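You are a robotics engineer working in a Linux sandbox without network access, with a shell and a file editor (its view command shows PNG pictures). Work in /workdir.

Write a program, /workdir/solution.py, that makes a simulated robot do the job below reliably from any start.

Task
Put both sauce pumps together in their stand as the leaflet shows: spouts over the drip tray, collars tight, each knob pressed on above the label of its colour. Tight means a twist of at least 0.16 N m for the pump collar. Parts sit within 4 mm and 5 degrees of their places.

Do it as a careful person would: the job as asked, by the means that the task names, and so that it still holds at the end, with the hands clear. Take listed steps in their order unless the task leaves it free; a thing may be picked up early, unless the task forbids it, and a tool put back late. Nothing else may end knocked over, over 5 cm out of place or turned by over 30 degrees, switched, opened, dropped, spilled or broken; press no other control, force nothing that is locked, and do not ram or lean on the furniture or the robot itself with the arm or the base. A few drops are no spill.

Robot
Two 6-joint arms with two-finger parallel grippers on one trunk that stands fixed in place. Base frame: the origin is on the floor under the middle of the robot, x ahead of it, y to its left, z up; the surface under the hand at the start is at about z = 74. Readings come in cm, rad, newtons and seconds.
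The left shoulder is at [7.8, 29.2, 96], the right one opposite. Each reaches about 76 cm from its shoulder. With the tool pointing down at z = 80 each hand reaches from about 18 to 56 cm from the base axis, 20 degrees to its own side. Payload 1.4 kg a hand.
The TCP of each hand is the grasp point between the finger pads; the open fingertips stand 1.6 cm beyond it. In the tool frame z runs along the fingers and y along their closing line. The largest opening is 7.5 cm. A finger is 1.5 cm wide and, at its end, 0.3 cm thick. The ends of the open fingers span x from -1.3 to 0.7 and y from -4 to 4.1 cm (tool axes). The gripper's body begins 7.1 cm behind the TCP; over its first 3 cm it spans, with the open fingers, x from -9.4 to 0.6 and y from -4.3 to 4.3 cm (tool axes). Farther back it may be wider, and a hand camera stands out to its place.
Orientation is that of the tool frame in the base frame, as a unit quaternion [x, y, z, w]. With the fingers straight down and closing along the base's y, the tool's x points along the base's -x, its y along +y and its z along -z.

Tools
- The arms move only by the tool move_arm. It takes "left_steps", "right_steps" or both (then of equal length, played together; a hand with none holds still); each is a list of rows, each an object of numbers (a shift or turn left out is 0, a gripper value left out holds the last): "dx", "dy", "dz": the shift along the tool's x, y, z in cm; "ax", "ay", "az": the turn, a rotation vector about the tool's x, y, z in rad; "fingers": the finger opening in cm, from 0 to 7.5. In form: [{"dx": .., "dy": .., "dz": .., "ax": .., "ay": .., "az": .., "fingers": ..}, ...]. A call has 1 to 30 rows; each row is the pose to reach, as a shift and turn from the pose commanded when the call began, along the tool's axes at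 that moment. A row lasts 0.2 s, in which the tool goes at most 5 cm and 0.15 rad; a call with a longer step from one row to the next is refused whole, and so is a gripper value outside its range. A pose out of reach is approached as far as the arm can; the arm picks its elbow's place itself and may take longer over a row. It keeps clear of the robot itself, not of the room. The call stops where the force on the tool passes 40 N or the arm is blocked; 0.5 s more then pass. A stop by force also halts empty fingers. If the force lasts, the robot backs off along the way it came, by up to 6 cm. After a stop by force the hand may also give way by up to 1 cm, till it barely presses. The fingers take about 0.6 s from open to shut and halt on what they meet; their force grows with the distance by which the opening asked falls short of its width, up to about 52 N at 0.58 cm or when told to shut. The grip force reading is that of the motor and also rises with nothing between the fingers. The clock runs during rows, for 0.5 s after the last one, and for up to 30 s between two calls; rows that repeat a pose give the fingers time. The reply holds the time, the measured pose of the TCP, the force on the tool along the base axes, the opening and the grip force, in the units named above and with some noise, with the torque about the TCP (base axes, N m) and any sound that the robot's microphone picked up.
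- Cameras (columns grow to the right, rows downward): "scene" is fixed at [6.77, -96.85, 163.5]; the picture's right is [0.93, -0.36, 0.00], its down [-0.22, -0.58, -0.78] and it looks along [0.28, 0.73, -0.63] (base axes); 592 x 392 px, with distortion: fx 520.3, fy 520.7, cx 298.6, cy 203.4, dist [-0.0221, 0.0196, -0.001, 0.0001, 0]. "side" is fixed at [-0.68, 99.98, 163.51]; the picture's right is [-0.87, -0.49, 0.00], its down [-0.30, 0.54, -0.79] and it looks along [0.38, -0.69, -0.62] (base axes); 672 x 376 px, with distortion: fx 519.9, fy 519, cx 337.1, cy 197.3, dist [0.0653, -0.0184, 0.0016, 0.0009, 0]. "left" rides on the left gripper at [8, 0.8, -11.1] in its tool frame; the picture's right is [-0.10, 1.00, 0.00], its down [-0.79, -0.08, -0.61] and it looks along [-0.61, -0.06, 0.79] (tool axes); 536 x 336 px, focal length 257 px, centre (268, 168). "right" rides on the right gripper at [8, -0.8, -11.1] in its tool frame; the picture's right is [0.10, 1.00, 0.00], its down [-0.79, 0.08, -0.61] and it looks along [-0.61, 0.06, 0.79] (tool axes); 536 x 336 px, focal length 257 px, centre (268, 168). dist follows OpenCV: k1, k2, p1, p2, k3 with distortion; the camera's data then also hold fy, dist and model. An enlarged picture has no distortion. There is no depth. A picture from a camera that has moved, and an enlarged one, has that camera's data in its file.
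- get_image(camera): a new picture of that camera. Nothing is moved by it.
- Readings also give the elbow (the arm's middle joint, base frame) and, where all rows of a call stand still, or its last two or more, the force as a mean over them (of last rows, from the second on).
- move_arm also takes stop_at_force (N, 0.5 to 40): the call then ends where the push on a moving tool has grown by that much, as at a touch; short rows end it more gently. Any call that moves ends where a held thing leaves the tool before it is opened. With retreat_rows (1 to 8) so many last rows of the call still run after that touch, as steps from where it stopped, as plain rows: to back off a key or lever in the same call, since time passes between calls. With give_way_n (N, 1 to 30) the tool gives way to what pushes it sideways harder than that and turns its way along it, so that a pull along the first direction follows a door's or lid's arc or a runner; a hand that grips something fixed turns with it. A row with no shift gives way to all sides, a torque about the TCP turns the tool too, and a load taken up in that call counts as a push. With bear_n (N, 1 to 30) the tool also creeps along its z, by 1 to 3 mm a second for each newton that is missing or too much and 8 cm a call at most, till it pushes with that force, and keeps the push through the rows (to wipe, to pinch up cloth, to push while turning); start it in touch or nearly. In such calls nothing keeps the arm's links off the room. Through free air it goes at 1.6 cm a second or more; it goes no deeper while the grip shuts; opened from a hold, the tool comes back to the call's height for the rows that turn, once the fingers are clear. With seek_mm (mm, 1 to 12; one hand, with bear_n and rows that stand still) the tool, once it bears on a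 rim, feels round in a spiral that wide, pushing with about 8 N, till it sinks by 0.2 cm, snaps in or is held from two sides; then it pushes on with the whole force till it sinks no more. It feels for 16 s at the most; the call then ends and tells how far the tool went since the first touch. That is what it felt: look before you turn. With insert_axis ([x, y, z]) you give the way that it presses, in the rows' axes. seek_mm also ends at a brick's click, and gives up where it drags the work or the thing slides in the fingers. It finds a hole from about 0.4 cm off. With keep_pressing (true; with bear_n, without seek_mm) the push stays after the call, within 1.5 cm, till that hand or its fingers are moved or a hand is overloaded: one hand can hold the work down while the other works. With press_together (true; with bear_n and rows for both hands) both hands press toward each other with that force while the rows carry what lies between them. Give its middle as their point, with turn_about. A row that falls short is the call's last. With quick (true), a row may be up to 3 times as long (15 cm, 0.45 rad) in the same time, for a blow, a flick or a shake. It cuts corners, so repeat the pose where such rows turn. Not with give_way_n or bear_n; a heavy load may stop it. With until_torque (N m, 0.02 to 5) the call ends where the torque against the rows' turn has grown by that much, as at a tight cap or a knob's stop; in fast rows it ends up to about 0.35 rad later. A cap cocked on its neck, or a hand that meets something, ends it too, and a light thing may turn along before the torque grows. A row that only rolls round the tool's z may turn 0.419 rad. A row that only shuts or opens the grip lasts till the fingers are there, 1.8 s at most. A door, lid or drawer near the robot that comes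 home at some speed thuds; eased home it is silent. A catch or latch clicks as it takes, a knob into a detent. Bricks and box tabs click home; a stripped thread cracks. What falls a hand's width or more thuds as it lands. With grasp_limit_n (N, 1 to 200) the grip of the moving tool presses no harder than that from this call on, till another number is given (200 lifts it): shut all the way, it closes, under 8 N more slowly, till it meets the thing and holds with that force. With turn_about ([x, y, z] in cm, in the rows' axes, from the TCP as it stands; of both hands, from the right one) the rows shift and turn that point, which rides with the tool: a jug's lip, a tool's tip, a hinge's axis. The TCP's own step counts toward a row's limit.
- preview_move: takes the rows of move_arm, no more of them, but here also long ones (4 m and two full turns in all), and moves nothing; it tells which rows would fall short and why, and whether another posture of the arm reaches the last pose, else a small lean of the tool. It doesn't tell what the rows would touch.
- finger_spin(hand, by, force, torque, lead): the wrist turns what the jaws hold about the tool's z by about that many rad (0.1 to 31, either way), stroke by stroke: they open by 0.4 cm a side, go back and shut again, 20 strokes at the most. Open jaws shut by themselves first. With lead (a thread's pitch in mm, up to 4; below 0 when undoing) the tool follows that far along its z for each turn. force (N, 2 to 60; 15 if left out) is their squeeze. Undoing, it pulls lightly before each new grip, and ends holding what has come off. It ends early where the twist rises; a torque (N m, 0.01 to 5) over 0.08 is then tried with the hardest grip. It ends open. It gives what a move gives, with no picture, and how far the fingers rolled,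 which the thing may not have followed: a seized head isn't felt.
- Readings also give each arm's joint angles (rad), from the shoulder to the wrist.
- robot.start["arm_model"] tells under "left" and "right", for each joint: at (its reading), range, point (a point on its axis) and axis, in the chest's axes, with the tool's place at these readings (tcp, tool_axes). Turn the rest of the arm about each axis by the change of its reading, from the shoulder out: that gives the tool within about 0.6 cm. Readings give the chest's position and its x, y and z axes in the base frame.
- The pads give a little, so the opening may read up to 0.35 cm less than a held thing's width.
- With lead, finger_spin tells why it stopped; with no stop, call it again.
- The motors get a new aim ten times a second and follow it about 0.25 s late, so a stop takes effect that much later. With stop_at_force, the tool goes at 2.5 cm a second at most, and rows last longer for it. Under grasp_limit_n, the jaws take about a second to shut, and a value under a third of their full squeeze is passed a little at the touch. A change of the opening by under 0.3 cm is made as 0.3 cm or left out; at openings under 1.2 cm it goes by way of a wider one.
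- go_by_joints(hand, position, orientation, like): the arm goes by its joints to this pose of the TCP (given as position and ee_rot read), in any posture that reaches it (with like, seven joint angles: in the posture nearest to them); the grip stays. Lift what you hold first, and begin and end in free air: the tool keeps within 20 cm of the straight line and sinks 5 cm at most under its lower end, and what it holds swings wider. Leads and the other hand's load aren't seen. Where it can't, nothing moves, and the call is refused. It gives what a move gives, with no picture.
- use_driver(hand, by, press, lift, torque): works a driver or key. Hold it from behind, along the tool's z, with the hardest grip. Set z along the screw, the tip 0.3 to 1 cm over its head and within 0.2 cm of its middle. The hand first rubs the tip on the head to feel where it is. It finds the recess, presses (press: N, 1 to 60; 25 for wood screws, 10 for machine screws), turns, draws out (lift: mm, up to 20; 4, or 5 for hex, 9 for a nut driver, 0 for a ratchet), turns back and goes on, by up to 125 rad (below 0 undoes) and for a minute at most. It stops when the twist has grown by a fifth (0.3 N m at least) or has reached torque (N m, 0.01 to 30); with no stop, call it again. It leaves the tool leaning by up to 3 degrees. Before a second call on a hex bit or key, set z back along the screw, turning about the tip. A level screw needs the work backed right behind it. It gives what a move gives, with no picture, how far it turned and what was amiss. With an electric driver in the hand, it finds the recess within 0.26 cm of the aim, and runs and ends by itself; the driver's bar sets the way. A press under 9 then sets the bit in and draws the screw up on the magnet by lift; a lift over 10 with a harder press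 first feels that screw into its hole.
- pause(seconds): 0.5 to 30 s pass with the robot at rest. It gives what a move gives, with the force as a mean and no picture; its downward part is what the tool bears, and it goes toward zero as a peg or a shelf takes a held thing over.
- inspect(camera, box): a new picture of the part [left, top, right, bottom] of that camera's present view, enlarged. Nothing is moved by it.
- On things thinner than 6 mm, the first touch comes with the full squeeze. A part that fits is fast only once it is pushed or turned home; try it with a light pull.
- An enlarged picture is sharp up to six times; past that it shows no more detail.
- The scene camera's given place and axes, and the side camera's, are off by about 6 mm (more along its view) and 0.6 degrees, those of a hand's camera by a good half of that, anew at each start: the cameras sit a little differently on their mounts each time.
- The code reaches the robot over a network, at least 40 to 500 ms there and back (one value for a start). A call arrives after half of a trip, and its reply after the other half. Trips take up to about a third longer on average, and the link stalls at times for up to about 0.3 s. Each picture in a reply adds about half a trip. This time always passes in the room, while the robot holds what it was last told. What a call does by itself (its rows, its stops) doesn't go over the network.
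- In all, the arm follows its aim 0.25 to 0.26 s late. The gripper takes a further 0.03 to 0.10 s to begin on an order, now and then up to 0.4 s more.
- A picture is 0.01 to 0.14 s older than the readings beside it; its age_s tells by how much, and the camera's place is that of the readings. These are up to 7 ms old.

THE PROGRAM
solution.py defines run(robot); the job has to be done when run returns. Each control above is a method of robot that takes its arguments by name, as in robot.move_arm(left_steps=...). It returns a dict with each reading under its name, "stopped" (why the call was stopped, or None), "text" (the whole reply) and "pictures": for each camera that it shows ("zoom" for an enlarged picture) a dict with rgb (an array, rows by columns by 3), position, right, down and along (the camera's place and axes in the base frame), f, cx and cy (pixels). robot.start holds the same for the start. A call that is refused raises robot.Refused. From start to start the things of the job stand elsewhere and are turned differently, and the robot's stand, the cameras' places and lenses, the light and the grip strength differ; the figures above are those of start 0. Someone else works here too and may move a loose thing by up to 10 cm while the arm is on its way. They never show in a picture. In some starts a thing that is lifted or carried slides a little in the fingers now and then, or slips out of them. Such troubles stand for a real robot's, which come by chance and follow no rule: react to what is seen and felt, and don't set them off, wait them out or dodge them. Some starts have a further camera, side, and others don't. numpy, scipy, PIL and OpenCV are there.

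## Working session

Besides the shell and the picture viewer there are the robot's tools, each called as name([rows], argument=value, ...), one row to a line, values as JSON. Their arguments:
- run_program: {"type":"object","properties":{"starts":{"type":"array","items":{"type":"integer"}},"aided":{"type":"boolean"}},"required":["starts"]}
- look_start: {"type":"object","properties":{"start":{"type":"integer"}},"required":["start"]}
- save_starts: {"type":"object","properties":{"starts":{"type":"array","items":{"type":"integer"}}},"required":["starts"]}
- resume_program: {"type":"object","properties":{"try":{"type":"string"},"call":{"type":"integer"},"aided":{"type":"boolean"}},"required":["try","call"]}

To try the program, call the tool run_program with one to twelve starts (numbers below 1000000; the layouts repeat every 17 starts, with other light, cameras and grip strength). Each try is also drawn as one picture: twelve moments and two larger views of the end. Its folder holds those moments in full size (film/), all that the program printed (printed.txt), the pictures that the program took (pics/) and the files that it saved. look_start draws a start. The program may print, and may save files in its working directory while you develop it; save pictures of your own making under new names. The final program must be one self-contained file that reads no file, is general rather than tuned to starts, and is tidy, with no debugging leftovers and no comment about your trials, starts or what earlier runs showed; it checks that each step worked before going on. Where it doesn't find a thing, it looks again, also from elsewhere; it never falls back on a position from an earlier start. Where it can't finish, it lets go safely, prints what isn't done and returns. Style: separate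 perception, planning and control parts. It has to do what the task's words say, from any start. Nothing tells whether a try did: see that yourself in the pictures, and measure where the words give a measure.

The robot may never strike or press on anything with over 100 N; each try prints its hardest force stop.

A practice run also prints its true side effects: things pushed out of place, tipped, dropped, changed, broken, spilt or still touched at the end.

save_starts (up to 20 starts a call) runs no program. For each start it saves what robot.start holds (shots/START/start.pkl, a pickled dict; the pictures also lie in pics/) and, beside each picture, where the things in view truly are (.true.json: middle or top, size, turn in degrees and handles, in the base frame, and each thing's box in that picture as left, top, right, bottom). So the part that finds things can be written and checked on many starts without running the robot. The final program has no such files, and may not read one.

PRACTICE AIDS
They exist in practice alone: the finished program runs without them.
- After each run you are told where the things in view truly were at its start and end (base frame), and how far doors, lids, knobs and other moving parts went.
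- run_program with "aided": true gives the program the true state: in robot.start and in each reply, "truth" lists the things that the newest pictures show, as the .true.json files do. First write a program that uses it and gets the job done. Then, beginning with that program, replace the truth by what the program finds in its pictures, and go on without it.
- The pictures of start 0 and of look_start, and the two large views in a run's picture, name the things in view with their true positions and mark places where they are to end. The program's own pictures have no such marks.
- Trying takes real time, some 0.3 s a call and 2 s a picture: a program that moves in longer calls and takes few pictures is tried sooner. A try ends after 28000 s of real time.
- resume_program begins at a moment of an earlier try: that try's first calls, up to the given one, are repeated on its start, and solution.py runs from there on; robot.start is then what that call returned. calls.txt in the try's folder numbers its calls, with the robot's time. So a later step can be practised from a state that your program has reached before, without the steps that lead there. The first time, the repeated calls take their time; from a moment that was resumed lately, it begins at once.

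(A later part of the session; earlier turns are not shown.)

View /workdir/runs/037_start75/film.png

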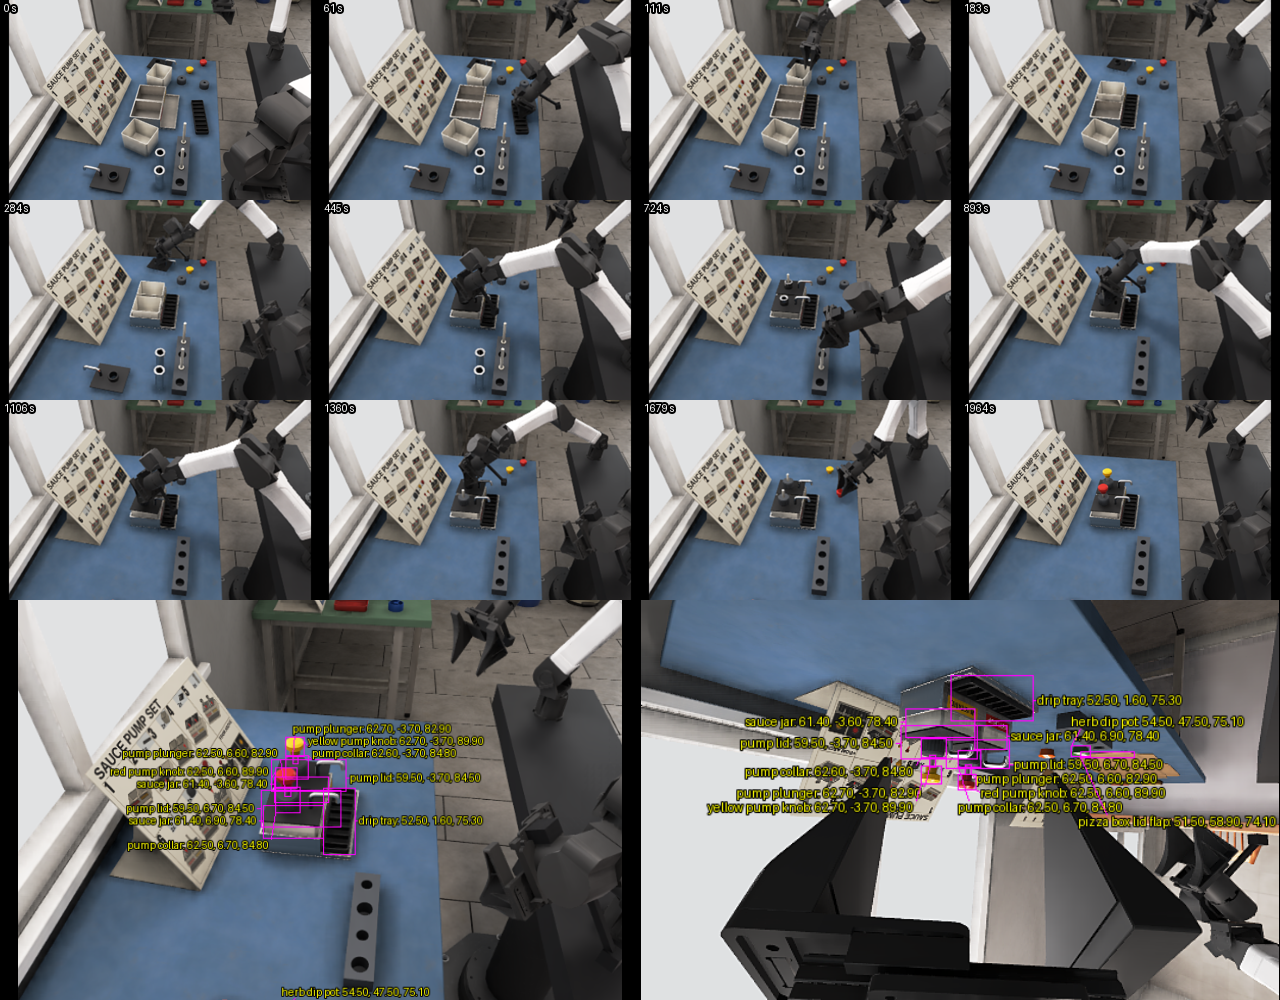

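```bash
cd /workdir && cp solution.py /workdir/dev/fallback_037.py && cat src/g_search.py
```

```text
from f_world import *  # build:drop

# ---------------------------------------------------------------- perception: finding things

STOCK = {"stand": 1, "rack": 1, "jar": 2, "tray": 1, "lid": 2, "knob": 2, "collar": 2, "barrel": 2, "plunger": 2}


def chroma(rgb):
    logs = np.log(rgb + 8)
    return logs[..., ::2] - logs[..., 1:2]


def ring(radius, z, x=0.0, n=6):
    return [(x + radius * math.cos(a), radius * math.sin(a), z) for a in np.arange(n) * 2 * math.pi / n]


def lattice(xs, ys, z):
    return [(x, y, z) for x in xs for y in ys]


SPOTS = {
    "stand": {"light": lattice((0, -5, 5), (0, -5.3, 5.3, -9.5, 9.5), 5.5) + lattice((-11,), (-8, 0, 8), 1.1)},
    "rack": {"grey": lattice((0, -1.9, 1.9), (0, -5.5, 5.5, -10.4, 10.4), 3.3)},
    "jar": {"light": lattice((0, -5, 5), (0, -4, 4), 7.9) + lattice((-4.6, 4.6), (-3.6, 3.6), 2)},
    "tray": {"dark": lattice((0, -2, 2), (0, -4.4, 4.4, -8.8, 8.8), 1.5)},
    "lid": {"dark": lattice((0, -5, 5), (0, -4, 4), 1.05), "light": [(-5.5, 0, 5.0), (-7.5, 0, 5.15)]},
    "knob": {"vivid": [(0, 0, 3)] + ring(1.3, 2.6)},
    "collar": {"grey": [(0, 0, 1.5)] + ring(1.7, 2.6) + ring(1.7, 0.6)},
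    "barrel": {"dark": [(0, 0, 10.1)], "light": ring(1.4, 10.1, n=8)},
    "plunger": {"light": [(0, 0, z) for z in (9, 5, 7, 11, 13)]},
}
FALLEN_SPOTS = {**SPOTS, "barrel": {"other": [(0, 0, z) for z in (5, 1, 3, 7, 9.5)]}}


class Pattern:
    """How a thing in one rest pose shows from anywhere above: some edges, and some spots of known tone."""

    def __init__(self, kind, rest):
        shape = SHAPES[kind]
        self.kind, self.rest = kind, rest
        points, tangents = (np.vstack(part) for part in zip(*shape.creases))
        eyes = apply(inverse(rest), ring(120, 200, n=5))
        shown = np.flatnonzero(sum(~shape.hides(eye, points) for eye in eyes) >= 4)
        shown = shown[::1 + len(shown) // (90 if shape.period else 40)]
        edges = [(points[k], tangents[k], 0) for k in shown]
        for solid in shape.solids if shape.period == 0 else ():
            for s in (np.arange(0.5, solid.z1 - solid.z0, 1.0) if "s" in solid.lines else ()):
                edges += [((0, 0, solid.z0 + s), UP, side * solid.low[4]) for side in (-1, 1)]
        points, tangents, self.offsets = (np.array(part, float) for part in zip(*edges))
        self.points, self.tangents = apply(rest, points), tangents @ rest[:3, :3].T
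        self.spots = {tone: apply(rest, points) for tone, points in (FALLEN_SPOTS if tilt_of(rest) else SPOTS)[kind].items()}
        cloud = apply(rest, shape.surface(1.0))
        low, high = np.percentile(cloud[:, :2], 2, axis=0) - 1.3, np.percentile(cloud[:, :2], 98, axis=0) + 1.3
        around = section_ring(rect(low[0], high[0], low[1], high[1], 2.0), 0.2 * max(high - low))
        self.around = np.column_stack([around, np.full(len(around), 0.6 * cloud[:, 2].max())])[::1 + len(around) // 16]
        period = shape.period if abs(rest[2, 2]) > 0.99 else 2 * math.pi
        extent = np.hypot(*self.points[:, :2].T).max()
        self.step = 0.6 if period else 0.35
        self.yaws = np.linspace(0, period, 1 + int(period * extent / 0.9), endpoint=False)


class Sight:
    """A picture from a known place, with the tone of each pixel."""

    def __init__(self, world, camera, picture):
        self.world, self.camera, self.picture = world, camera, picture
        self.arms = [Body(hand.shape, hand.T) for hand in world.hands.values()] + [hand.links() for hand in world.hands.values()]
        self.colour, light = chroma(picture.smooth), picture.smooth.mean(2)
        cells = world.ground.table_samples()
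        u, v = self.pixels(cells[self.shown(cells, self.arms + world.things)]).T
        self.tones = None
        if len(u) > 40:
            samples = self.colour[v, u]
            crowd = (np.linalg.norm(samples[:, None] - samples[::5], axis=2) < 0.12).sum(1)
            usual = samples[np.argmax(crowd * np.minimum(np.linalg.norm(samples, axis=1), 0.35) ** 2)]
            ramp = lambda value, low, high: np.clip((value - low) / (high - low), 0, 1)
            table = ramp(np.linalg.norm(self.colour - usual, axis=2), *np.array([0.55, 0.35]) * max(np.linalg.norm(usual), 0.2))
            light = light / np.average(light[v, u], weights=table[v, u] + 1e-6)
            vivid = ramp(np.linalg.norm(self.colour, axis=2), 0.45, 0.8)
            self.tones = {"table": table, "other": 1 - table, "vivid": (1 - table) * vivid,
                          "grey": (1 - table) * ramp(light, 1.7, 1.3) * (1 - vivid),
                          "dark": (1 - 0.7 * table) * ramp(light, 1.15, 0.85) * (1 - vivid * (1 - table)),
                          "light": (1 - table) * ramp(light, 0.7, 1.2) * (1 - vivid)}
            solid = cv2.erode((table > 0.5).astype(np.uint8), np.ones((7, 7)))
            self.hull = cv2.dilate(cv2.fillConvexPoly(solid, cv2.convexHull(cv2.findNonZero(solid)), 1), np.ones((25, 25)))

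    def pixels(self, points):
        pixels = np.rint(self.picture.pixels(apply(inverse(self.camera.T), points)))
        return np.clip(pixels, 0, self.picture.size - 1).astype(int)

    def shown(self, points, blockers):
        local = apply(inverse(self.camera.T), points)
        shown = self.picture.inside(self.picture.pixels(local)) & (local[:, 2] > 2)
        for body in blockers:
            into = inverse(body.T)
            shown[shown] = ~body.shape.hides(apply(into, self.camera.position), apply(into, points[shown]))
        return shown

    def tone_at(self, tone, local):
        pixels = self.picture.pixels(local).astype(np.float32)
        return cv2.remap(self.tones[tone], pixels[..., 0], pixels[..., 1], cv2.INTER_NEAREST)

    def scores(self, pattern, places, yaw):
        """How well the pattern fits at each of the places, by its tones and then by its edges."""
        turn = self.camera.T[:3, :3].T @ rot((0, 0, yaw))
        origins = apply(inverse(self.camera.T), places).astype(np.float32)[:, None]
        tones = [self.tone_at(tone, origins + (spots @ turn.T).astype(np.float32)).mean(1) for tone, spots in pattern.spots.items()]
        tone = np.average(tones, axis=0, weights=[len(spots) for spots in pattern.spots.values()])
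        bare = self.tone_at("table", origins + (pattern.around @ turn.T).astype(np.float32)).mean(1)
        scores, likely = np.zeros(len(places)), np.argsort(-tone - 0.6 * bare)[:max(150, 6000 // len(pattern.yaws))]
        likely = likely[tone[likely] > 0.4]
        local, t = origins[likely] + pattern.points @ turn.T, pattern.tangents @ turn.T
        along = t[:, :2] - local[..., :2] * t[:, 2:] / local[..., 2:]
        normals = unit(along[..., ::-1] * [-1, 1])
        pixels = self.picture.pixels(local) + normals * (self.picture.f * pattern.offsets / local[..., 2])[..., None]
        if len(likely):
            spread = 2 if self.picture.f / np.median(local[..., 2]) < 11 else 4
            scores[likely] = self.picture.edge_score(pixels, normals, spread).mean(1) + 0.3 * tone[likely] + 0.15 * bare[likely]
        return scores

    def candidates(self, pattern, places, most):
        """The likeliest poses of a thing at some of these places, with their scores."""
        u, v = self.pixels(places).T
        places = places[self.hull[v, u] > 0]
        tone, spots = next(iter(pattern.spots.items()))
        middles = places + [0, 0, spots[0][2]]
        u, v = self.pixels(middles).T
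        likely = cv2.dilate(self.tones[tone], np.ones((5, 5)))[v, u] > 0.4
        places = places[likely][self.shown(middles[likely], self.arms)][:30000]
        if not len(places):
            return []
        scores = np.array([self.scores(pattern, places, yaw) for yaw in pattern.yaws])
        found = []
        for _ in range(6 * most):
            j, k = np.unravel_index(scores.argmax(), scores.shape)
            if len(found) == most or scores[j, k] < 0.4:
                break
            T = flat_pose(*places[k], pattern.yaws[j]) @ pattern.rest
            if not self.world.is_taken(SHAPES[pattern.kind], T):
                found.append((float(scores[j, k]), T))
            scores[:, np.linalg.norm(places - places[k], axis=1) < (3 if len(pattern.yaws) > 1 else 1.5)] = 0
        return found

    def shows_table_at(self, points):
        u, v = self.pixels(points[self.shown(points, [])]).T
        return self.tones is not None and self.tones["table"][v, u].sum() > 0.7 * len(points)

    def colour_of(self, frame, points, blockers=()):
        """The summed chroma of the vivid ones among these points of frame."""
        points = apply(frame, points)
        u, v = self.pixels(points[self.shown(points, blockers)]).T
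        return self.tones["vivid"][v, u] @ self.colour[v, u]


@functools.lru_cache(maxsize=None)
def patterns_of(kind):
    """The pattern of a thing that stands upright, then those of one that has fallen."""
    return [Pattern(kind, rest) for rest in [pose((0, 0, RACK_FLOOR if kind == "plunger" else 0)), *FALLEN.get(kind, ())]]


class Ground:
    """The table in cells: where it is bare, and how high unknown things on it may be."""

    CELL, CORNER, CELLS = 0.5, np.array([5.0, -80.0]), np.array([200, 320])
    LEVELS = np.array([0, 1.5, 3, 4.5, 6, 8, 11, 15, 20, 28])

    def __init__(self):
        index = np.indices(self.CELLS).reshape(2, -1).T
        self.points = np.column_stack([self.CORNER + (index + 0.5) * self.CELL, np.full(len(index), TABLE)])
        self.ceiling, self.covered = np.full(len(index), self.LEVELS[-1]), []
        self.bare, self.heights = np.zeros(self.CELLS, bool), np.zeros(self.CELLS, np.float32)

    def table_samples(self):
        """Points at which the bare table has been seen or, at first, is to be expected."""
        seen = self.points[self.ceiling == 0]
        if len(seen) < 3000:
            return np.array(lattice(np.arange(32, 72, 1.5), np.arange(-40, 41, 1.5), TABLE))
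        return seen[::1 + len(seen) // 2000]

    def places(self, step, on=(), reach=0.5):
        """Where a thing may rest: on the table, or on top of those of these things that are within its reach."""
        places = np.stack(np.meshgrid(np.arange(18, 92, step), np.arange(-62, 62, step), [TABLE]), -1).reshape(-1, 3)
        cells = lambda points: tuple(np.clip(((points[:, :2] - self.CORNER) / self.CELL).astype(int), 0, self.CELLS - 1).T)
        tops = np.full(self.CELLS, TABLE)
        for thing in on:
            points = apply(thing.T, thing.shape.surface(0.4))
            np.maximum.at(tops, cells(points), points[:, 2])
        places[:, 2] = cv2.dilate(tops, np.ones((1 + 2 * int(reach / self.CELL),) * 2))[cells(places)]
        return places[places[:, 2] > TABLE + 0.8] if on else places

    def carve(self, sight):
        """Where the table shows, the line of sight to it is free."""
        eye, table = sight.camera.position, cv2.erode(sight.tones["table"], np.ones((3, 3)))
        for level in self.LEVELS[:-1]:
            index = np.flatnonzero((self.ceiling > level) & (unit(eye - self.points - level * UP)[:, 2] > 0.42))
            index = index[sight.shown(self.points[index] + level * UP, [] if level else sight.arms)]
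            u, v = sight.pixels(self.points[index] + level * UP).T
            self.ceiling[index[table[v, u] > 0.6]] = level
            if level == 0:
                self.covered.append((eye, index[sight.tones["table"][v, u] < 0.3]))

    def explain(self, things):
        """What covers the table and is none of these things is an obstacle."""
        grid = lambda flags: flags.reshape(self.CELLS).astype(np.uint8)
        kernel = lambda n: cv2.getStructuringElement(cv2.MORPH_ELLIPSE, (n, n))
        bare = cv2.morphologyEx(grid(self.ceiling == 0), cv2.MORPH_OPEN, kernel(5))
        top = cv2.fillConvexPoly(bare.copy(), cv2.convexHull(cv2.findNonZero(bare)), 1).ravel() > 0
        strange = np.zeros(len(self.points), bool)
        for k, (eye, index) in enumerate(self.covered):
            index, hidden = index[top[index] & (self.ceiling[index] > 0)], np.zeros(len(self.points), bool)
            for thing in things:
                into = inverse(thing.T)
                hidden[index] |= thing.shape.hides(apply(into, eye), apply(into, self.points[index]))
            index = index[cv2.dilate(grid(hidden), kernel(7)).ravel()[index] == 0]
            self.covered[k], strange[index] = (eye, index), True
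        strange = cv2.morphologyEx(grid(strange), cv2.MORPH_OPEN, kernel(5))
        self.heights = (strange * (TABLE + self.ceiling.reshape(self.CELLS))).astype(np.float32)
        self.bare = cv2.morphologyEx(grid(top) & (strange == 0), cv2.MORPH_OPEN, kernel(5)) > 0


class Finder:
    """Searches pictures for the things that the world still lacks, and reads the labels."""

    def __init__(self, world):
        self.world, self.labels = world, {1: np.zeros(2), -1: np.zeros(2)}
        self.strays, world.ground = {}, Ground()

    def missing(self):
        return [kind for kind, count in STOCK.items() if len(self.world.of_kind(kind)) < count]

    def unseen(self):
        """The kinds of which a thing has never been found."""
        known = [thing.kind for thing in (*self.world.things, *self.strays)]
        return [kind for kind, count in STOCK.items() if known.count(kind) < count]

    def labels_read(self):
        return min(map(np.linalg.norm, self.labels.values())) > 8 and unit(self.labels[1]) @ unit(self.labels[-1]) < 0.85

    def sight(self, camera, points=None):
        box = camera.frame(points)
        if box is None:
            return None
        picture = self.world.picture(camera, box)
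        if self.world.things:
            self.world.fit({camera: picture}, self.world.things)
        sight = Sight(self.world, camera, picture)
        return sight if sight.tones else None

    def survey(self, camera, points=None):
        sight = self.sight(camera, points)
        if sight is None:
            return
        for stray in list(self.strays):
            self.trace(sight, stray)
        for kind in self.unseen():
            pattern = patterns_of(kind)[0]
            for score, T in sight.candidates(pattern, self.world.ground.places(pattern.step), STOCK[kind] + 1):
                if score > 0.64 and kind in self.unseen():
                    self.confirm(sight, kind, T, score)
        self.read_labels(sight)
        self.world.ground.carve(sight)

    def confirm(self, sight, kind, T, score):
        """Try an upright candidate on an enlarged picture, and keep it if it holds."""
        world, camera, shape = self.world, sight.camera, SHAPES[kind]
        if world.is_taken(shape, T):
            return
        saved = world.belief.save()
        thing = world.add(kind, shifted(T, world.floor_at(T[:3, 3]) * UP), [3, 3, 0.02, 0.002, 0.002, 0.08 * bool(shape.period)])
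        rough, fine = world.fit({camera: sight.picture}, [thing], 5.0).get(thing, 0), 0
        if rough > 0.5 and not world.is_taken(shape, thing.T, thing):
            views = world.views(thing.points(), [camera])
            fine = world.fit(views, [thing], 8.0).get(thing, 0) * min(1.0, world.share_in_sight(thing, views) / 0.4)
        self.verdict(kind, thing, score, rough, fine)  # build:drop
        if fine > 0.6:
            thing.colour = unit(sight.colour_of(thing.T, SPOTS["knob"]["vivid"])) if kind == "knob" else None
        else:
            world.remove(thing, saved)

    def lose(self, thing, *guesses):
        """Forget where a thing is, but for some guesses; from now on it is looked for in any pose."""
        self.strays[thing] = [*guesses, thing.T]
        self.world.remove(thing)

    def stray_poses(self, sight, stray):
        """Where the picture suggests that a stray thing is, best first."""
        ground, last = self.world.ground, self.strays[stray][-1][:3, 3]
        reach, found = 0.8 * np.abs(stray.shape.surface(1.0)[:, 1]).max(), []
        for pattern in patterns_of(stray.kind):
            layers = [ground.places(pattern.step)] + [ground.places(pattern.step, self.world.things, r) for r in (0.5, reach)]
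            found += sight.candidates(pattern, layers[0], 2) + sight.candidates(pattern, np.vstack(layers[1:]), 2)
        ranked = [(score - 0.003 * np.linalg.norm((T[:3, 3] - last)[:2]), T) for score, T in found]
        return [(score, T) for score, T in sorted(ranked, key=lambda pair: -pair[0])[:5] if score > 0.5]

    def trace(self, sight, stray):
        """Try the likely poses of a stray thing from all cameras, and keep the best if it holds."""
        world, shape = self.world, stray.shape
        guesses, self.strays[stray] = self.strays[stray][:-1], self.strays[stray][-1:]
        poses = [(1.0, T) for T in guesses] + self.stray_poses(sight, stray)
        saved, pictures, best = world.belief.save(), [], (0.62, None, None)
        for score, T in poses:
            thing = world.add(stray.kind, T, [0.02, 0.02, 0.02, 0.002, 0.002, 0.002])
            views = next((views for at, views in pictures if gap(at, T)[0] < 0.3 * shape.radius + 1), None)
            if views is None:
                views = world.views(np.vstack([thing.points() + shift for shift in (-1.5, 1.5)]))
                pictures.append((T, views))
            loosen = lambda scale: thing.jolt(pose(apply(T, shape.middle)), [0.5 + 0.1 * scale] * 2 + [0.2 * scale - 0.15]
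                                              + [0.03 * scale - 0.025] * 2 + [0.1])
            support = world.refit(views, [thing], loosen, 0.75).get(thing, 0)
            merit = support * min(1.0, world.share_in_sight(thing, views) / (0.5 if score < 1 else 0.1))
            merit *= thing.points()[:, 2].min() > TABLE - 0.6 and not world.is_taken(shape, thing.T, thing)
            self.verdict(stray.kind, thing, score, support, merit)  # build:drop
            best = max(best, (merit, thing.T, views), key=lambda option: option[0])
            world.remove(thing, saved)
        if best[1] is not None:
            thing = world.add(stray.kind, best[1], [0.3, 0.3, 0.15, 0.02, 0.02, 0.02])
            world.fit(best[2], [thing], 4.0)
            thing.colour = stray.colour
            del self.strays[stray]

    def verdict(self, *what):  # build:drop
        pass  # build:drop

    def read_labels(self, sight):
        for stand in self.world.of_kind("stand"):
            for side in self.labels:
                heights = np.linspace(*LABEL_Z, 6)[1:-1]
                spots = [(STAND_FRONT - 0.1, side * BAY_Y + y, z) for y in np.linspace(-3.5, 3.5, 12) for z in heights]
                self.labels[side] += sight.colour_of(stand.T, spots, self.world.things + sight.arms)
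```

```bash
cd /workdir && cat src/h_planning.py
```

```text
from g_search import *  # build:drop

# ---------------------------------------------------------------- planning: room for the hand


class Relief:
    """The height of all that stands on the table, grown by several margins."""

    CELL, CORNER, CELLS = Ground.CELL / 2, Ground.CORNER, Ground.CELLS * 2
    MARGINS = (0.1, 0.3, 0.6, 1.0, 1.8)

    def __init__(self, world, without=(), extra=()):
        bodies = [t for t in world.things if t not in without and not in_hand(t)] + list(extra)
        height, self.table = (layer.repeat(2, 0).repeat(2, 1) for layer in (world.ground.heights, world.ground.bare))
        height[:int((PLATFORM_FRONT - self.CORNER[0]) / self.CELL) + 1] = PLATFORM_TOP
        for body in bodies:
            points = apply(body.T, body.shape.surface(0.2 if body.shape.radius < 18 else 0.4))
            np.maximum.at(height, self.cells(points), points[:, 2])
        self.layers, self.costs = [], {}
        for margin in self.MARGINS:
            size = 2 * int(margin / self.CELL) + 1
            self.layers.append(cv2.dilate(height, cv2.getStructuringElement(cv2.MORPH_ELLIPSE, (size, size))))
        self.room = None

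    def cells(self, points):
        return tuple(np.clip(((points[:, :2] - self.CORNER) / self.CELL).astype(int), 0, self.CELLS - 1).T)

    def table_room(self):
        """For each cell, how far the bare table reaches round it."""
        if self.room is None:
            bare = (self.layers[1] < TABLE) & self.table
            self.room = self.CELL * cv2.distanceTransform(bare.astype(np.uint8), cv2.DIST_L2, 5)
        return self.room

    def headroom(self, points, level):
        """For each point, how high it is over whatever stands within that level's margin."""
        return points[:, 2] - self.layers[level][self.cells(points)]

    def clearance(self, points, may_skim):
        """The widest margin that the points keep; those marked may pass close over things."""
        cells, kept = self.cells(points), 0.0
        for margin, layer in zip(self.MARGINS, self.layers):
            if np.any(points[:, 2] - np.where(may_skim, 0.05, margin) < np.maximum(layer[cells], TABLE)):
                break
            kept = margin
        return kept


def in_hand(thing):
    while isinstance(thing, Thing):
        thing = thing.carrier
    return thing is not None


@functools.lru_cache(maxsize=64)
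def hand_cloud(opening, side):
    """Points on the hand, densest at the fingertips."""
    shape = hand_shape(opening, side)
    fine, coarse = shape.surface(0.3), shape.surface(0.9)
    return np.vstack([fine[fine[:, 2] > -1.5], coarse[coarse[:, 2] <= -1.5]])


def arm_spheres(hand, q):
    """Centres of spheres, 5 cm in radius, that cover the forearm, the wrist and the hand."""
    p, _, T = hand.kinematics.joints_in_space(q)
    s = np.linspace(0, 1, 6)[:, None]
    return np.vstack([p[2] + s * (p[3] - p[2]), p[4], apply(T, [(-4.4, 0, -17), (-4.4, 0, -10), (-3, 0, -4), (6, 0, -11)])])


BALL = 5 * unit([(x, y, -z) for x in (-1, 0, 1) for y in (-1, 0, 1) for z in (0.1, 1)])


def arms_apart(hand, q, other, other_q):
    return np.linalg.norm(arm_spheres(hand, q)[:, None] - arm_spheres(other, other_q), axis=2).min()


def arm_cloud(hand, q):
    return (arm_spheres(hand, q)[:8, None] + BALL).reshape(-1, 3)


def ease(hand, T):
    """How comfortably the arm takes this pose: the least room, in rad, that a joint has left."""
    kinematics = hand.kinematics
    q = hand.rough_joints(T)
    if q is None:
        return -1.0
    return min(kinematics.margin(q), 0.5 * (q[2] - kinematics.stretched) - 0.1)


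# ---------------------------------------------------------------- planning: grasps


class Hold:
    """A way to hold a kind of thing that stands upright.

    The pads close on the vertical line through at, and the fingertips reach down to the height tips.
    headings are the directions, in the thing's frame, in which the hand may lean; None means any.
    """

    def __init__(self, at, tips, width, opening, headings=None):
        self.at, self.tips, self.width, self.opening, self.headings = at, tips, width, opening, headings

    def position(self, R, pitch):
        return np.append(self.at - (R @ PAD)[:2], self.tips + 1.6 * math.cos(pitch) + 0.45 * math.sin(pitch))


class CrossHold:
    """A way to hold a round thing from any direction: at a level on its axis, with the fingertips reaching past it."""

    def __init__(self, level, past, width, opening):
        self.level, self.past, self.width, self.opening, self.headings = level, past, width, opening, None

    def position(self, R, pitch):
        bite = np.clip((self.past - 0.68 * abs(math.cos(pitch))) / max(abs(math.sin(pitch)), 0.1), -0.2, 0.8)
        return self.level * UP - R @ (-0.22, 0, 1.6 - bite)


PAD = np.array([-0.45, 0.0, 0.35])
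HOLDS = {
    "tray": [Hold((x, 0), 0.6, 0.38, 2.0, (heading,)) for heading, x in ((0, -0.4), (math.pi, 0.4))],
    "jar": [Hold((0, y), 5.7, 0.3, 2.2, (0, math.pi)) for y in (-4.33, 4.33)]
    + [Hold((x, 0), 5.7, 0.3, 2.2, (-math.pi / 2, math.pi / 2)) for x in (-5.33, 5.33)],
    "lid": [Hold((NECK_X, 0), 1.35, 3.5, 5.2)],
    "barrel": [Hold((0, 0), 8.85, 3.38, 5.2)],
    "plunger": [Hold((0, 0), 11.0, 1.02, 3.0)],
    "collar": [Hold((0, 0), 0.55, 4.6, 6.2)],
    "knob": [Hold((0, 0), 1.2, 3.8, 5.6)],
}
CROSS_HOLDS = {
    "barrel": [CrossHold(9.4, 1.1, 3.38, 5.2)],
    "plunger": [CrossHold(9.5, 0.52, 1.02, 3.0), CrossHold(2.0, 0.75, 1.88, 3.6)],
    "collar": [CrossHold(1.4, 0.9, 4.6, 6.2)],
    "knob": [CrossHold(2.1, 1.0, 3.8, 5.6)],
}
PITCHES = [math.radians(p) for p in range(10, 72, 4)]
ALL_PITCHES = [math.radians(p) for p in range(-177, 180, 6)]


class Grasp:
    """A hold with the hand's heading and pitch; tool is the hand's pose in the thing's frame."""

    def __init__(self, hold, heading, pitch):
        self.hold, self.heading, self.pitch = hold, heading, pitch
        R = tool_rotation(heading, pitch)
        self.tool = pose(hold.position(R, pitch), R)
        self.contact = self.tool @ pose(PAD)


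@functools.lru_cache(maxsize=None)
def grasps_for(kind, hold, pitch):
    """All grasps with this hold and pitch in which the hand itself keeps off the thing."""
    shape = SHAPES[kind]
    tests = [(cloud[cloud[:, 2] < depth], room) for cloud, depth, room in (
        (hand_cloud(hold.opening, 1), 2, 0.15), (hand_cloud(hold.width, -1), -3.5, 0.05), (hand_cloud(hold.opening, -1), -6, 0.5))]
    clear = lambda grasp: all(shape.distance(apply(grasp.tool, cloud)).min() > room for cloud, room in tests)
    grasps = [Grasp(hold, heading, pitch) for heading in hold.headings or np.radians(np.arange(0, 360, 10))]
    if shape.period == 0:
        return grasps if clear(grasps[0]) else []
    return [grasp for grasp in grasps if clear(grasp)]


def grasp_cost(hand, relief, T, hold, rise):
    """What speaks against the hand being at T with this hold and going straight up from there; inf if it can't."""
    room = min(ease(hand, T), ease(hand, shifted(T, rise * UP)))
    if room < 0.04:
        return math.inf
    cloud = hand_cloud(hold.opening, hand.side)
    clearance = relief.clearance(apply(T, cloud), cloud[:, 2] > -0.5)
    if clearance == 0:
        return math.inf
    q = hand.rough_joints(T)
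    if relief.headroom(arm_cloud(hand, q), -1).min() < 0:
        return math.inf
    across = max(0.0, -hand.side * T[1, 3] - 12)
    return 0.6 / clearance + 0.35 / min(room, 0.45) + 0.4 * abs(q[4] - math.pi / 2) + 0.06 * across


class Station:
    """A pose of a thing, with the cost of each grasp on it there."""

    def __init__(self, kind, T, relief, rise=6.0, socket=None):
        self.kind, self.T, self.relief, self.rise, self.socket, self.costs = kind, T, relief, rise, socket, {}
        self.fallen = tilt_of(T) > 0.8

    def options(self, hand, hold, pitch):
        if (hand, hold, pitch) not in self.costs:
            self.costs[hand, hold, pitch] = np.array([self.cost(hand, grasp) for grasp in grasps_for(self.kind, hold, pitch)])
        return self.costs[hand, hold, pitch]

    def cost(self, hand, grasp):
        T, known = self.T @ grasp.tool, self.relief.costs
        if T[2, 2] > 0.1 or abs(T[2, 1]) > 0.35:
            return math.inf
        key = hand, grasp.hold, self.rise, np.rint(T * 97).astype(int).tobytes()
        if key not in known:
            known[key] = grasp_cost(hand, self.relief, T, grasp.hold, self.rise) + 4 * T[2, 1] ** 2
        return known[key]

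    def least_cost(self, hands):
        """The cost of the best grasp on an upright thing here."""
        return min(self.options(hand, hold, pitch).min(initial=math.inf)
                   for hand in hands for hold in HOLDS[self.kind] for pitch in PITCHES[1::2])


# ---------------------------------------------------------------- planning: where things go, and by which route


class Socket:
    """A place for a thing: its point at the height tip meets the point mouth of the support, then sinks by depth.

    It is first lowered at standoff from there (support's axes); rest is the way it lies, if not upright.
    """

    SLACK = {"collar": 0.45, "knob": 0.35, "lid": 0.22}

    def __init__(self, kind, support, mouth, depth=0.0, tip=0.0, yaw=0.0, standoff=(0, 0, 0), rest=np.eye(4)):
        self.kind, self.support, self.mouth, self.depth, self.tip, self.yaw = kind, support, mouth, depth, tip, yaw
        self.standoff, self.rest, self.slack = self.frame()[:3, :3] @ standoff, rest, self.SLACK.get(kind, 0.3)

    def frame(self):
        return np.eye(4) if self.support is None else self.support.T

    def seat(self):
        frame = self.frame()
        return flat_pose(*(apply(frame, self.mouth) - (self.tip + self.depth) * UP), yaw_of(frame) + self.yaw) @ self.rest

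    def holds(self, thing):
        off = inverse(self.seat()) @ thing.T
        square = tilt_of(off) < 0.045 and abs(yaw_of(off)) < 0.15 if thing.shape.period else tilt_of(off) < 0.1
        return square and abs(off[2, 3]) < self.slack and np.hypot(*off[:2, 3]) < 0.6

    def station(self, relief):
        return Station(self.kind, self.seat(), relief, max(6.0, self.tip + self.depth + 3), self)

    def supports(self):
        chain, thing = [], self.support
        while thing is not None:
            chain.append(thing)
            thing = thing.carrier
        return chain


SUPPORTS = {"tray": "stand", "jar": "stand", "lid": "jar", "barrel": "lid", "plunger": "barrel", "collar": "plunger",
            "knob": "plunger"}


def sockets_for(kind, side, support):
    """The places, all equally good, that the leaflet gives a thing on this support."""
    if kind == "tray":
        return [Socket(kind, support, (LEDGE_X, 0, 1.16), 1.16 - STAND_FLOOR, yaw=yaw, standoff=(-2, 0, 0))
                for yaw in (0, math.pi)]
    if kind == "jar":
        return [Socket(kind, support, (0, side * BAY_Y, 5.58), 5.58 - STAND_FLOOR, yaw=yaw) for yaw in (0, math.pi)]
    if kind == "lid":
        return [Socket(kind, support, (0, 0, 7.98), 0.71, yaw=math.pi * (support.T[0, 0] < 0))]
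    mouth, depth, tip = {"barrel": ((NECK_X, 0, NECK_TOP), 8.78, 0), "plunger": ((0, 0, 10.13), 9.53, 0),
                         "collar": ((0, 0, 13.4), 3.3, 2.33), "knob": ((0, 0, 13.4), 1.1, 0)}[kind]
    return [Socket(kind, support, mouth, depth, tip)]


def table_spots(thing, relief, most=8, rest=np.eye(4)):
    """Roomy places on the table where the thing can be set down, at several turns."""
    grid = np.array([(x, y, TABLE) for x in np.arange(30, 66, 1.5) for y in np.arange(-45, 46, 1.5)])
    room = relief.table_room()[relief.cells(grid)]
    at, period = HOLDS[thing.kind][0].at if thing.kind == "lid" else (0, 0), thing.shape.period
    yaws = np.arange(0, period - 0.01, math.radians(20 if period > 4 else 15)) if period else [0.0]
    if tilt_of(rest) > 0:
        yaws = np.radians(np.arange(0, 360, 45))
    cloud, spots = apply(rest, thing.shape.surface(1.0)), []
    merit = np.minimum(room, thing.shape.radius + 6) - 0.08 * np.abs(grid[:, 0] - 47) - 99 * (room < 3.5)
    for _ in range(most):
        k = merit.argmax()
        if merit[k] < 0:
            break
        for T in (flat_pose(*grid[k], yaw) @ pose((-at[0], -at[1], 0)) for yaw in yaws):
            if relief.table_room()[relief.cells(apply(T, cloud))].min() > 1.2:
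                spots.append(Socket(thing.kind, None, T[:3, 3], yaw=yaw_of(T), rest=rest).station(relief))
        merit[np.linalg.norm(grid - grid[k], axis=1) < 9] = -99
    return spots


class Transfer:
    """One hand takes a thing with the grasp pick and sets it into the socket with the grasp place."""

    def __init__(self, cost, hand=None, pick=None, place=None, socket=None):
        self.cost, self.hand, self.pick, self.place, self.socket = cost, hand, pick, place, socket


def best_transfer(hands, source, targets, failed=()):
    """The cheapest transfer to one of the targets; those that resemble a failed one cost more."""
    best, kind = Transfer(math.inf), source.kind
    holds, pitches = (CROSS_HOLDS.get(kind, ()), ALL_PITCHES) if source.fallen else (HOLDS[kind], PITCHES)
    for hand, hold, pitch in itertools.product(hands, holds, pitches):
        grasps, picks = grasps_for(kind, hold, pitch), source.options(hand, hold, pitch)
        extra = sum(0.5 + 1.5 * math.exp(-abs(pitch - old.pick.pitch) / 0.12) for old in failed if old.hand is hand)
        extra += 0 if source.fallen else 4 * (pitch - 0.65) ** 2
        for target in targets if picks.min(initial=math.inf) + extra + 1 < best.cost else ():
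            places = target.options(hand, hold, pitch)
            i, j = (picks.argmin(), places.argmin()) if SHAPES[kind].period == 0 else [(picks + places).argmin()] * 2
            if picks[i] + places[j] + extra < best.cost:
                best = Transfer(picks[i] + places[j] + extra, hand, grasps[i], grasps[j], target.socket)
    return best


def best_chain(hands, source, stops, targets, failed, enough):
    """The cheapest way to the targets, directly or, if that costs more than enough, by one of the stops()."""
    route = [best_transfer(hands, source, targets, failed)]
    cost = route[0].cost
    if cost > enough:
        firsts = [(best_transfer(hands, source, [stop], failed), stop) for stop in stops()]
        for first, stop in sorted(firsts, key=lambda pair: pair[0].cost):
            if first.cost + 2.5 < cost:
                last = best_transfer(hands, stop, targets)
                if first.cost + last.cost + 0.5 < cost:
                    route, cost = [first, last], first.cost + last.cost + 0.5
    return route if math.isfinite(cost) else []


def best_route(world, thing, sockets, without=(), failed=()):
    """The transfers that bring the thing to one of the sockets, or a fallen one upright; empty if there are none."""
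    hands, relief = list(world.hands.values()), Relief(world, [thing, *without])
    source = Station(thing.kind, thing.T, relief)
    if source.fallen:
        stops = lambda: [spot for rest in FALLEN.get(thing.kind, ())[:1] for spot in table_spots(thing, relief, 6, rest)]
        return best_chain(hands, source, stops, table_spots(thing, relief, 12), failed, 9.0)
    return best_chain(hands, source, lambda: table_spots(thing, relief), [socket.station(relief) for socket in sockets], failed, 5.5)


def way_aside(world, thing, failed=(), extra=()):
    """The first transfer on the cheapest way to some free place on the table, or None."""
    source = Station(thing.kind, thing.T, Relief(world, [thing]))
    if source.fallen:
        return next(iter(best_route(world, thing, [], failed=failed)), None)
    transfer = best_transfer(world.hands.values(), source, table_spots(thing, Relief(world, extra=extra)), failed)
    return transfer if math.isfinite(transfer.cost) else None


def finished_pumps(stand):
    """The parts that will stand highest once the pumps are put together."""
    bodies = []
    for side in HANDS.values():
        parts = {"stand": stand}
        for kind in ("jar", "lid", "barrel", "plunger"):
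            parts[kind] = Body(SHAPES[kind], sockets_for(kind, side, parts[SUPPORTS[kind]])[0].seat())
        bodies += [parts["jar"], parts["lid"], parts["plunger"]]
    return bodies


class Pull:
    """The shut fingers hook into a thing's hole with the pose tool (in its frame) and draw it along the table by shift."""

    HOLES = {"lid": ((NECK_X, 0, NECK_TOP), 1.35), "collar": ((0, 0, 2.77), 0.58)}
    SHUT = Hold((0, 0), 0, 0, 0.0)

    def __init__(self, hand, tool, shift):
        self.hand, self.tool, self.shift = hand, tool, shift


def hooked(thing, R):
    """The pose with this rotation at which the shut fingers rest in the thing's hole, and how deep."""
    (middle, radius), tips = Pull.HOLES[thing.kind], fingertips().surface(0.1) @ R.T
    options = []
    for ahead in np.linspace(-0.3, 0.5, 5):
        shift = ahead * unit(R[:, 2] * [1, 1, 0]) - R @ (-0.22, 0, 1.6) * [1, 1, 0]
        lowest = tips[np.linalg.norm((tips + shift)[:, :2], axis=1) > radius - 0.05, 2].min()
        options.append((lowest - tips[:, 2].min(), pose(apply(thing.T, middle) + shift - lowest * UP, R)))
    return max(options, key=lambda option: option[0])


def useful_shifts(world, thing, relief):
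    """Ways to slide a thing over bare table to where it can be grasped, with their costs."""
    found = []
    for angle, length in itertools.product(np.radians(np.arange(0, 360, 20)), (4, 7, 10)):
        shift = length * np.array([math.cos(angle), math.sin(angle), 0])
        if all(relief.table_room()[relief.cells(thing.points() + s * shift)].min() > 0.9 * s for s in (0.25, 0.5, 0.75, 1)):
            found.append((Station(thing.kind, shifted(thing.T, shift), relief).least_cost(world.hands.values()) + 0.05 * length, shift))
    return sorted((option for option in found if math.isfinite(option[0])), key=lambda option: option[0])


def best_pull(world, thing, without=()):
    """The best way to draw a thing out from where no hand can grasp it, or None."""
    hands, relief, best = world.hands.values(), Relief(world, [thing, *without]), (math.inf, None)
    if thing.kind not in Pull.HOLES or tilt_of(thing.T) > 0.05 or Station(thing.kind, thing.T, relief).least_cost(hands) < 4:
        return None
    shifts, both_ways = useful_shifts(world, thing, relief)[:4], lambda *sizes: {way * size for size in sizes for way in (1, -1)}
    for hand, turn, pitch, roll in itertools.product(hands, both_ways(0, 0.25, 0.5, 0.7), PITCHES[5:14], both_ways(0, 0.25, 0.5, 1, 1.5)):
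        away, cloud = thing.position - hand.kinematics.base, hand_cloud(0.0, hand.side)
        depth, T = hooked(thing, tool_rotation(math.atan2(away[1], away[0]) + turn, pitch) @ rot((0, 0, roll)))
        cost = grasp_cost(hand, relief, T, Pull.SHUT, 3) - 5 * min(depth, 0.9) if depth > 0.35 else math.inf
        if cost < best[0] and thing.shape.distance(apply(inverse(thing.T) @ T, cloud[cloud[:, 2] < -1.5])).min() > 0.25:
            for there, shift in shifts:
                total = cost + there + max(grasp_cost(hand, relief, shifted(T, s * shift), Pull.SHUT, 3) for s in (0.3, 0.6, 1))
                best = min(best, (total, Pull(hand, inverse(thing.T) @ T, shift)), key=lambda option: option[0])
    return best[1]


def stands_under(thing, socket):
    """Whether the thing is in the way of one that is let down into the socket."""
    points, seated = thing.points(), apply(socket.seat(), SHAPES[socket.kind].surface(1.0))
    apart = points[:, None] - seated
    return bool(np.any((np.hypot(apart[..., 0], apart[..., 1]) < 1.3) & (apart[..., 2] > -0.5)))


def best_sweep(world, collar):
    """The hand, its pitch and the headings between which it can best turn the collar."""
    station, best = Station("collar", flat_pose(*collar.position), Relief(world, [collar]), 3), (-math.inf, None)
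    hold = HOLDS["collar"][0]
    for hand in world.hands.values():
        for pitch in PITCHES:
            costs = sorted((wrap(g.heading), c) for g, c in zip(grasps_for("collar", hold, pitch), station.options(hand, hold, pitch)))
            first = None
            for heading, cost in costs:
                first = None if cost > 5 else heading if first is None else first
                if first is not None and heading > first + 0.3:
                    low = max(first, heading - 1.6)
                    merit = heading - low - 0.5 * pitch - 0.1 * abs(heading + low)
                    above = shifted(station.T @ Grasp(hold, (heading + low) / 2, pitch).tool, 7 * UP)
                    if merit > best[0] and ease(hand, above) > 0.04:
                        best = merit, (hand, pitch, heading, low)
    return best[1]


# ---------------------------------------------------------------- planning: paths


def joint_line(a, b, step=0.05):
    return [a + s * (b - a) for s in np.linspace(0, 1, 2 + int(np.abs(b - a).max() / step))[1:]]


def straight_path(hand, start, end, step=1.0):
    """Joint readings that take the hand along a straight line, or None."""
    distance, angle = gap(start, end)
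    path = [hand.joints_for(blend(start, end, s)) for s in np.linspace(0, 1, 2 + int(max(distance, 25 * angle) / step))[1:]]
    return None if any(hand.kinematics.margin(q) < 0.005 for q in path) else path


def plan_path(world, hand, goal, held=None):
    """Up, across and down to the goal, clear of everything; None if there is no such way."""
    relief = Relief(world)
    cloud = hand_shape(round(hand.opening), hand.side).surface(1.6)
    if held is not None:
        cloud = np.vstack([cloud, apply(held.value, held.shape.surface(1.2))])
    others = np.vstack([arm_spheres(other, other.q) for other in world.hands.values() if other is not hand])
    apart = lambda q: np.linalg.norm(arm_spheres(hand, q)[:, None] - others, axis=2).min()
    least = min(11.5, apart(hand.q) - 1)

    def free(q, level):
        points = np.vstack([apply(hand.pose_at(q), cloud), arm_cloud(hand, q)])
        return points[:, 2].min() > TABLE + 2 and relief.headroom(points, level).min() > 1.5 and apart(q) > least

    def ladder(T, level):
        rungs = [[hand.joints_for(T)]]
        for height in range(2, 32, 2):
            q = hand.joints_for(shifted(T, height * UP))
            if hand.kinematics.margin(q) < 0.02:
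                break
            rungs.append(rungs[-1] + [q])
        return [rung for rung in rungs if rung[-1] is not None and free(rung[-1], level)]

    if hand.kinematics.margin(hand.joints_for(goal)) < 0.005:
        return None
    for level in (4, 3, 2):
        ups, downs = ladder(hand.T, level), ladder(goal, level)
        pairs = [(ups[min(k, len(ups) - 1)], downs[min(k, len(downs) - 1)]) for k in (0, 1, 2, 4, 6, 9, 15)] if ups and downs else []
        for arch in (0, 0.25, 0.5, 0.8):
            for up, down in pairs:
                across = joint_line(up[-1], down[-1], 0.03)
                bow = arch * np.abs(np.sin(np.linspace(0, math.pi, len(across) + 1)[1:])) ** 0.7
                across = [q + b * np.array([0, -0.8, 0, 0.3, 0, 0]) for q, b in zip(across, bow)]
                if all(hand.kinematics.margin(q) > 0.004 and free(q, level) for q in across):
                    return up[1:] + across + down[-2::-1]
    return None
```

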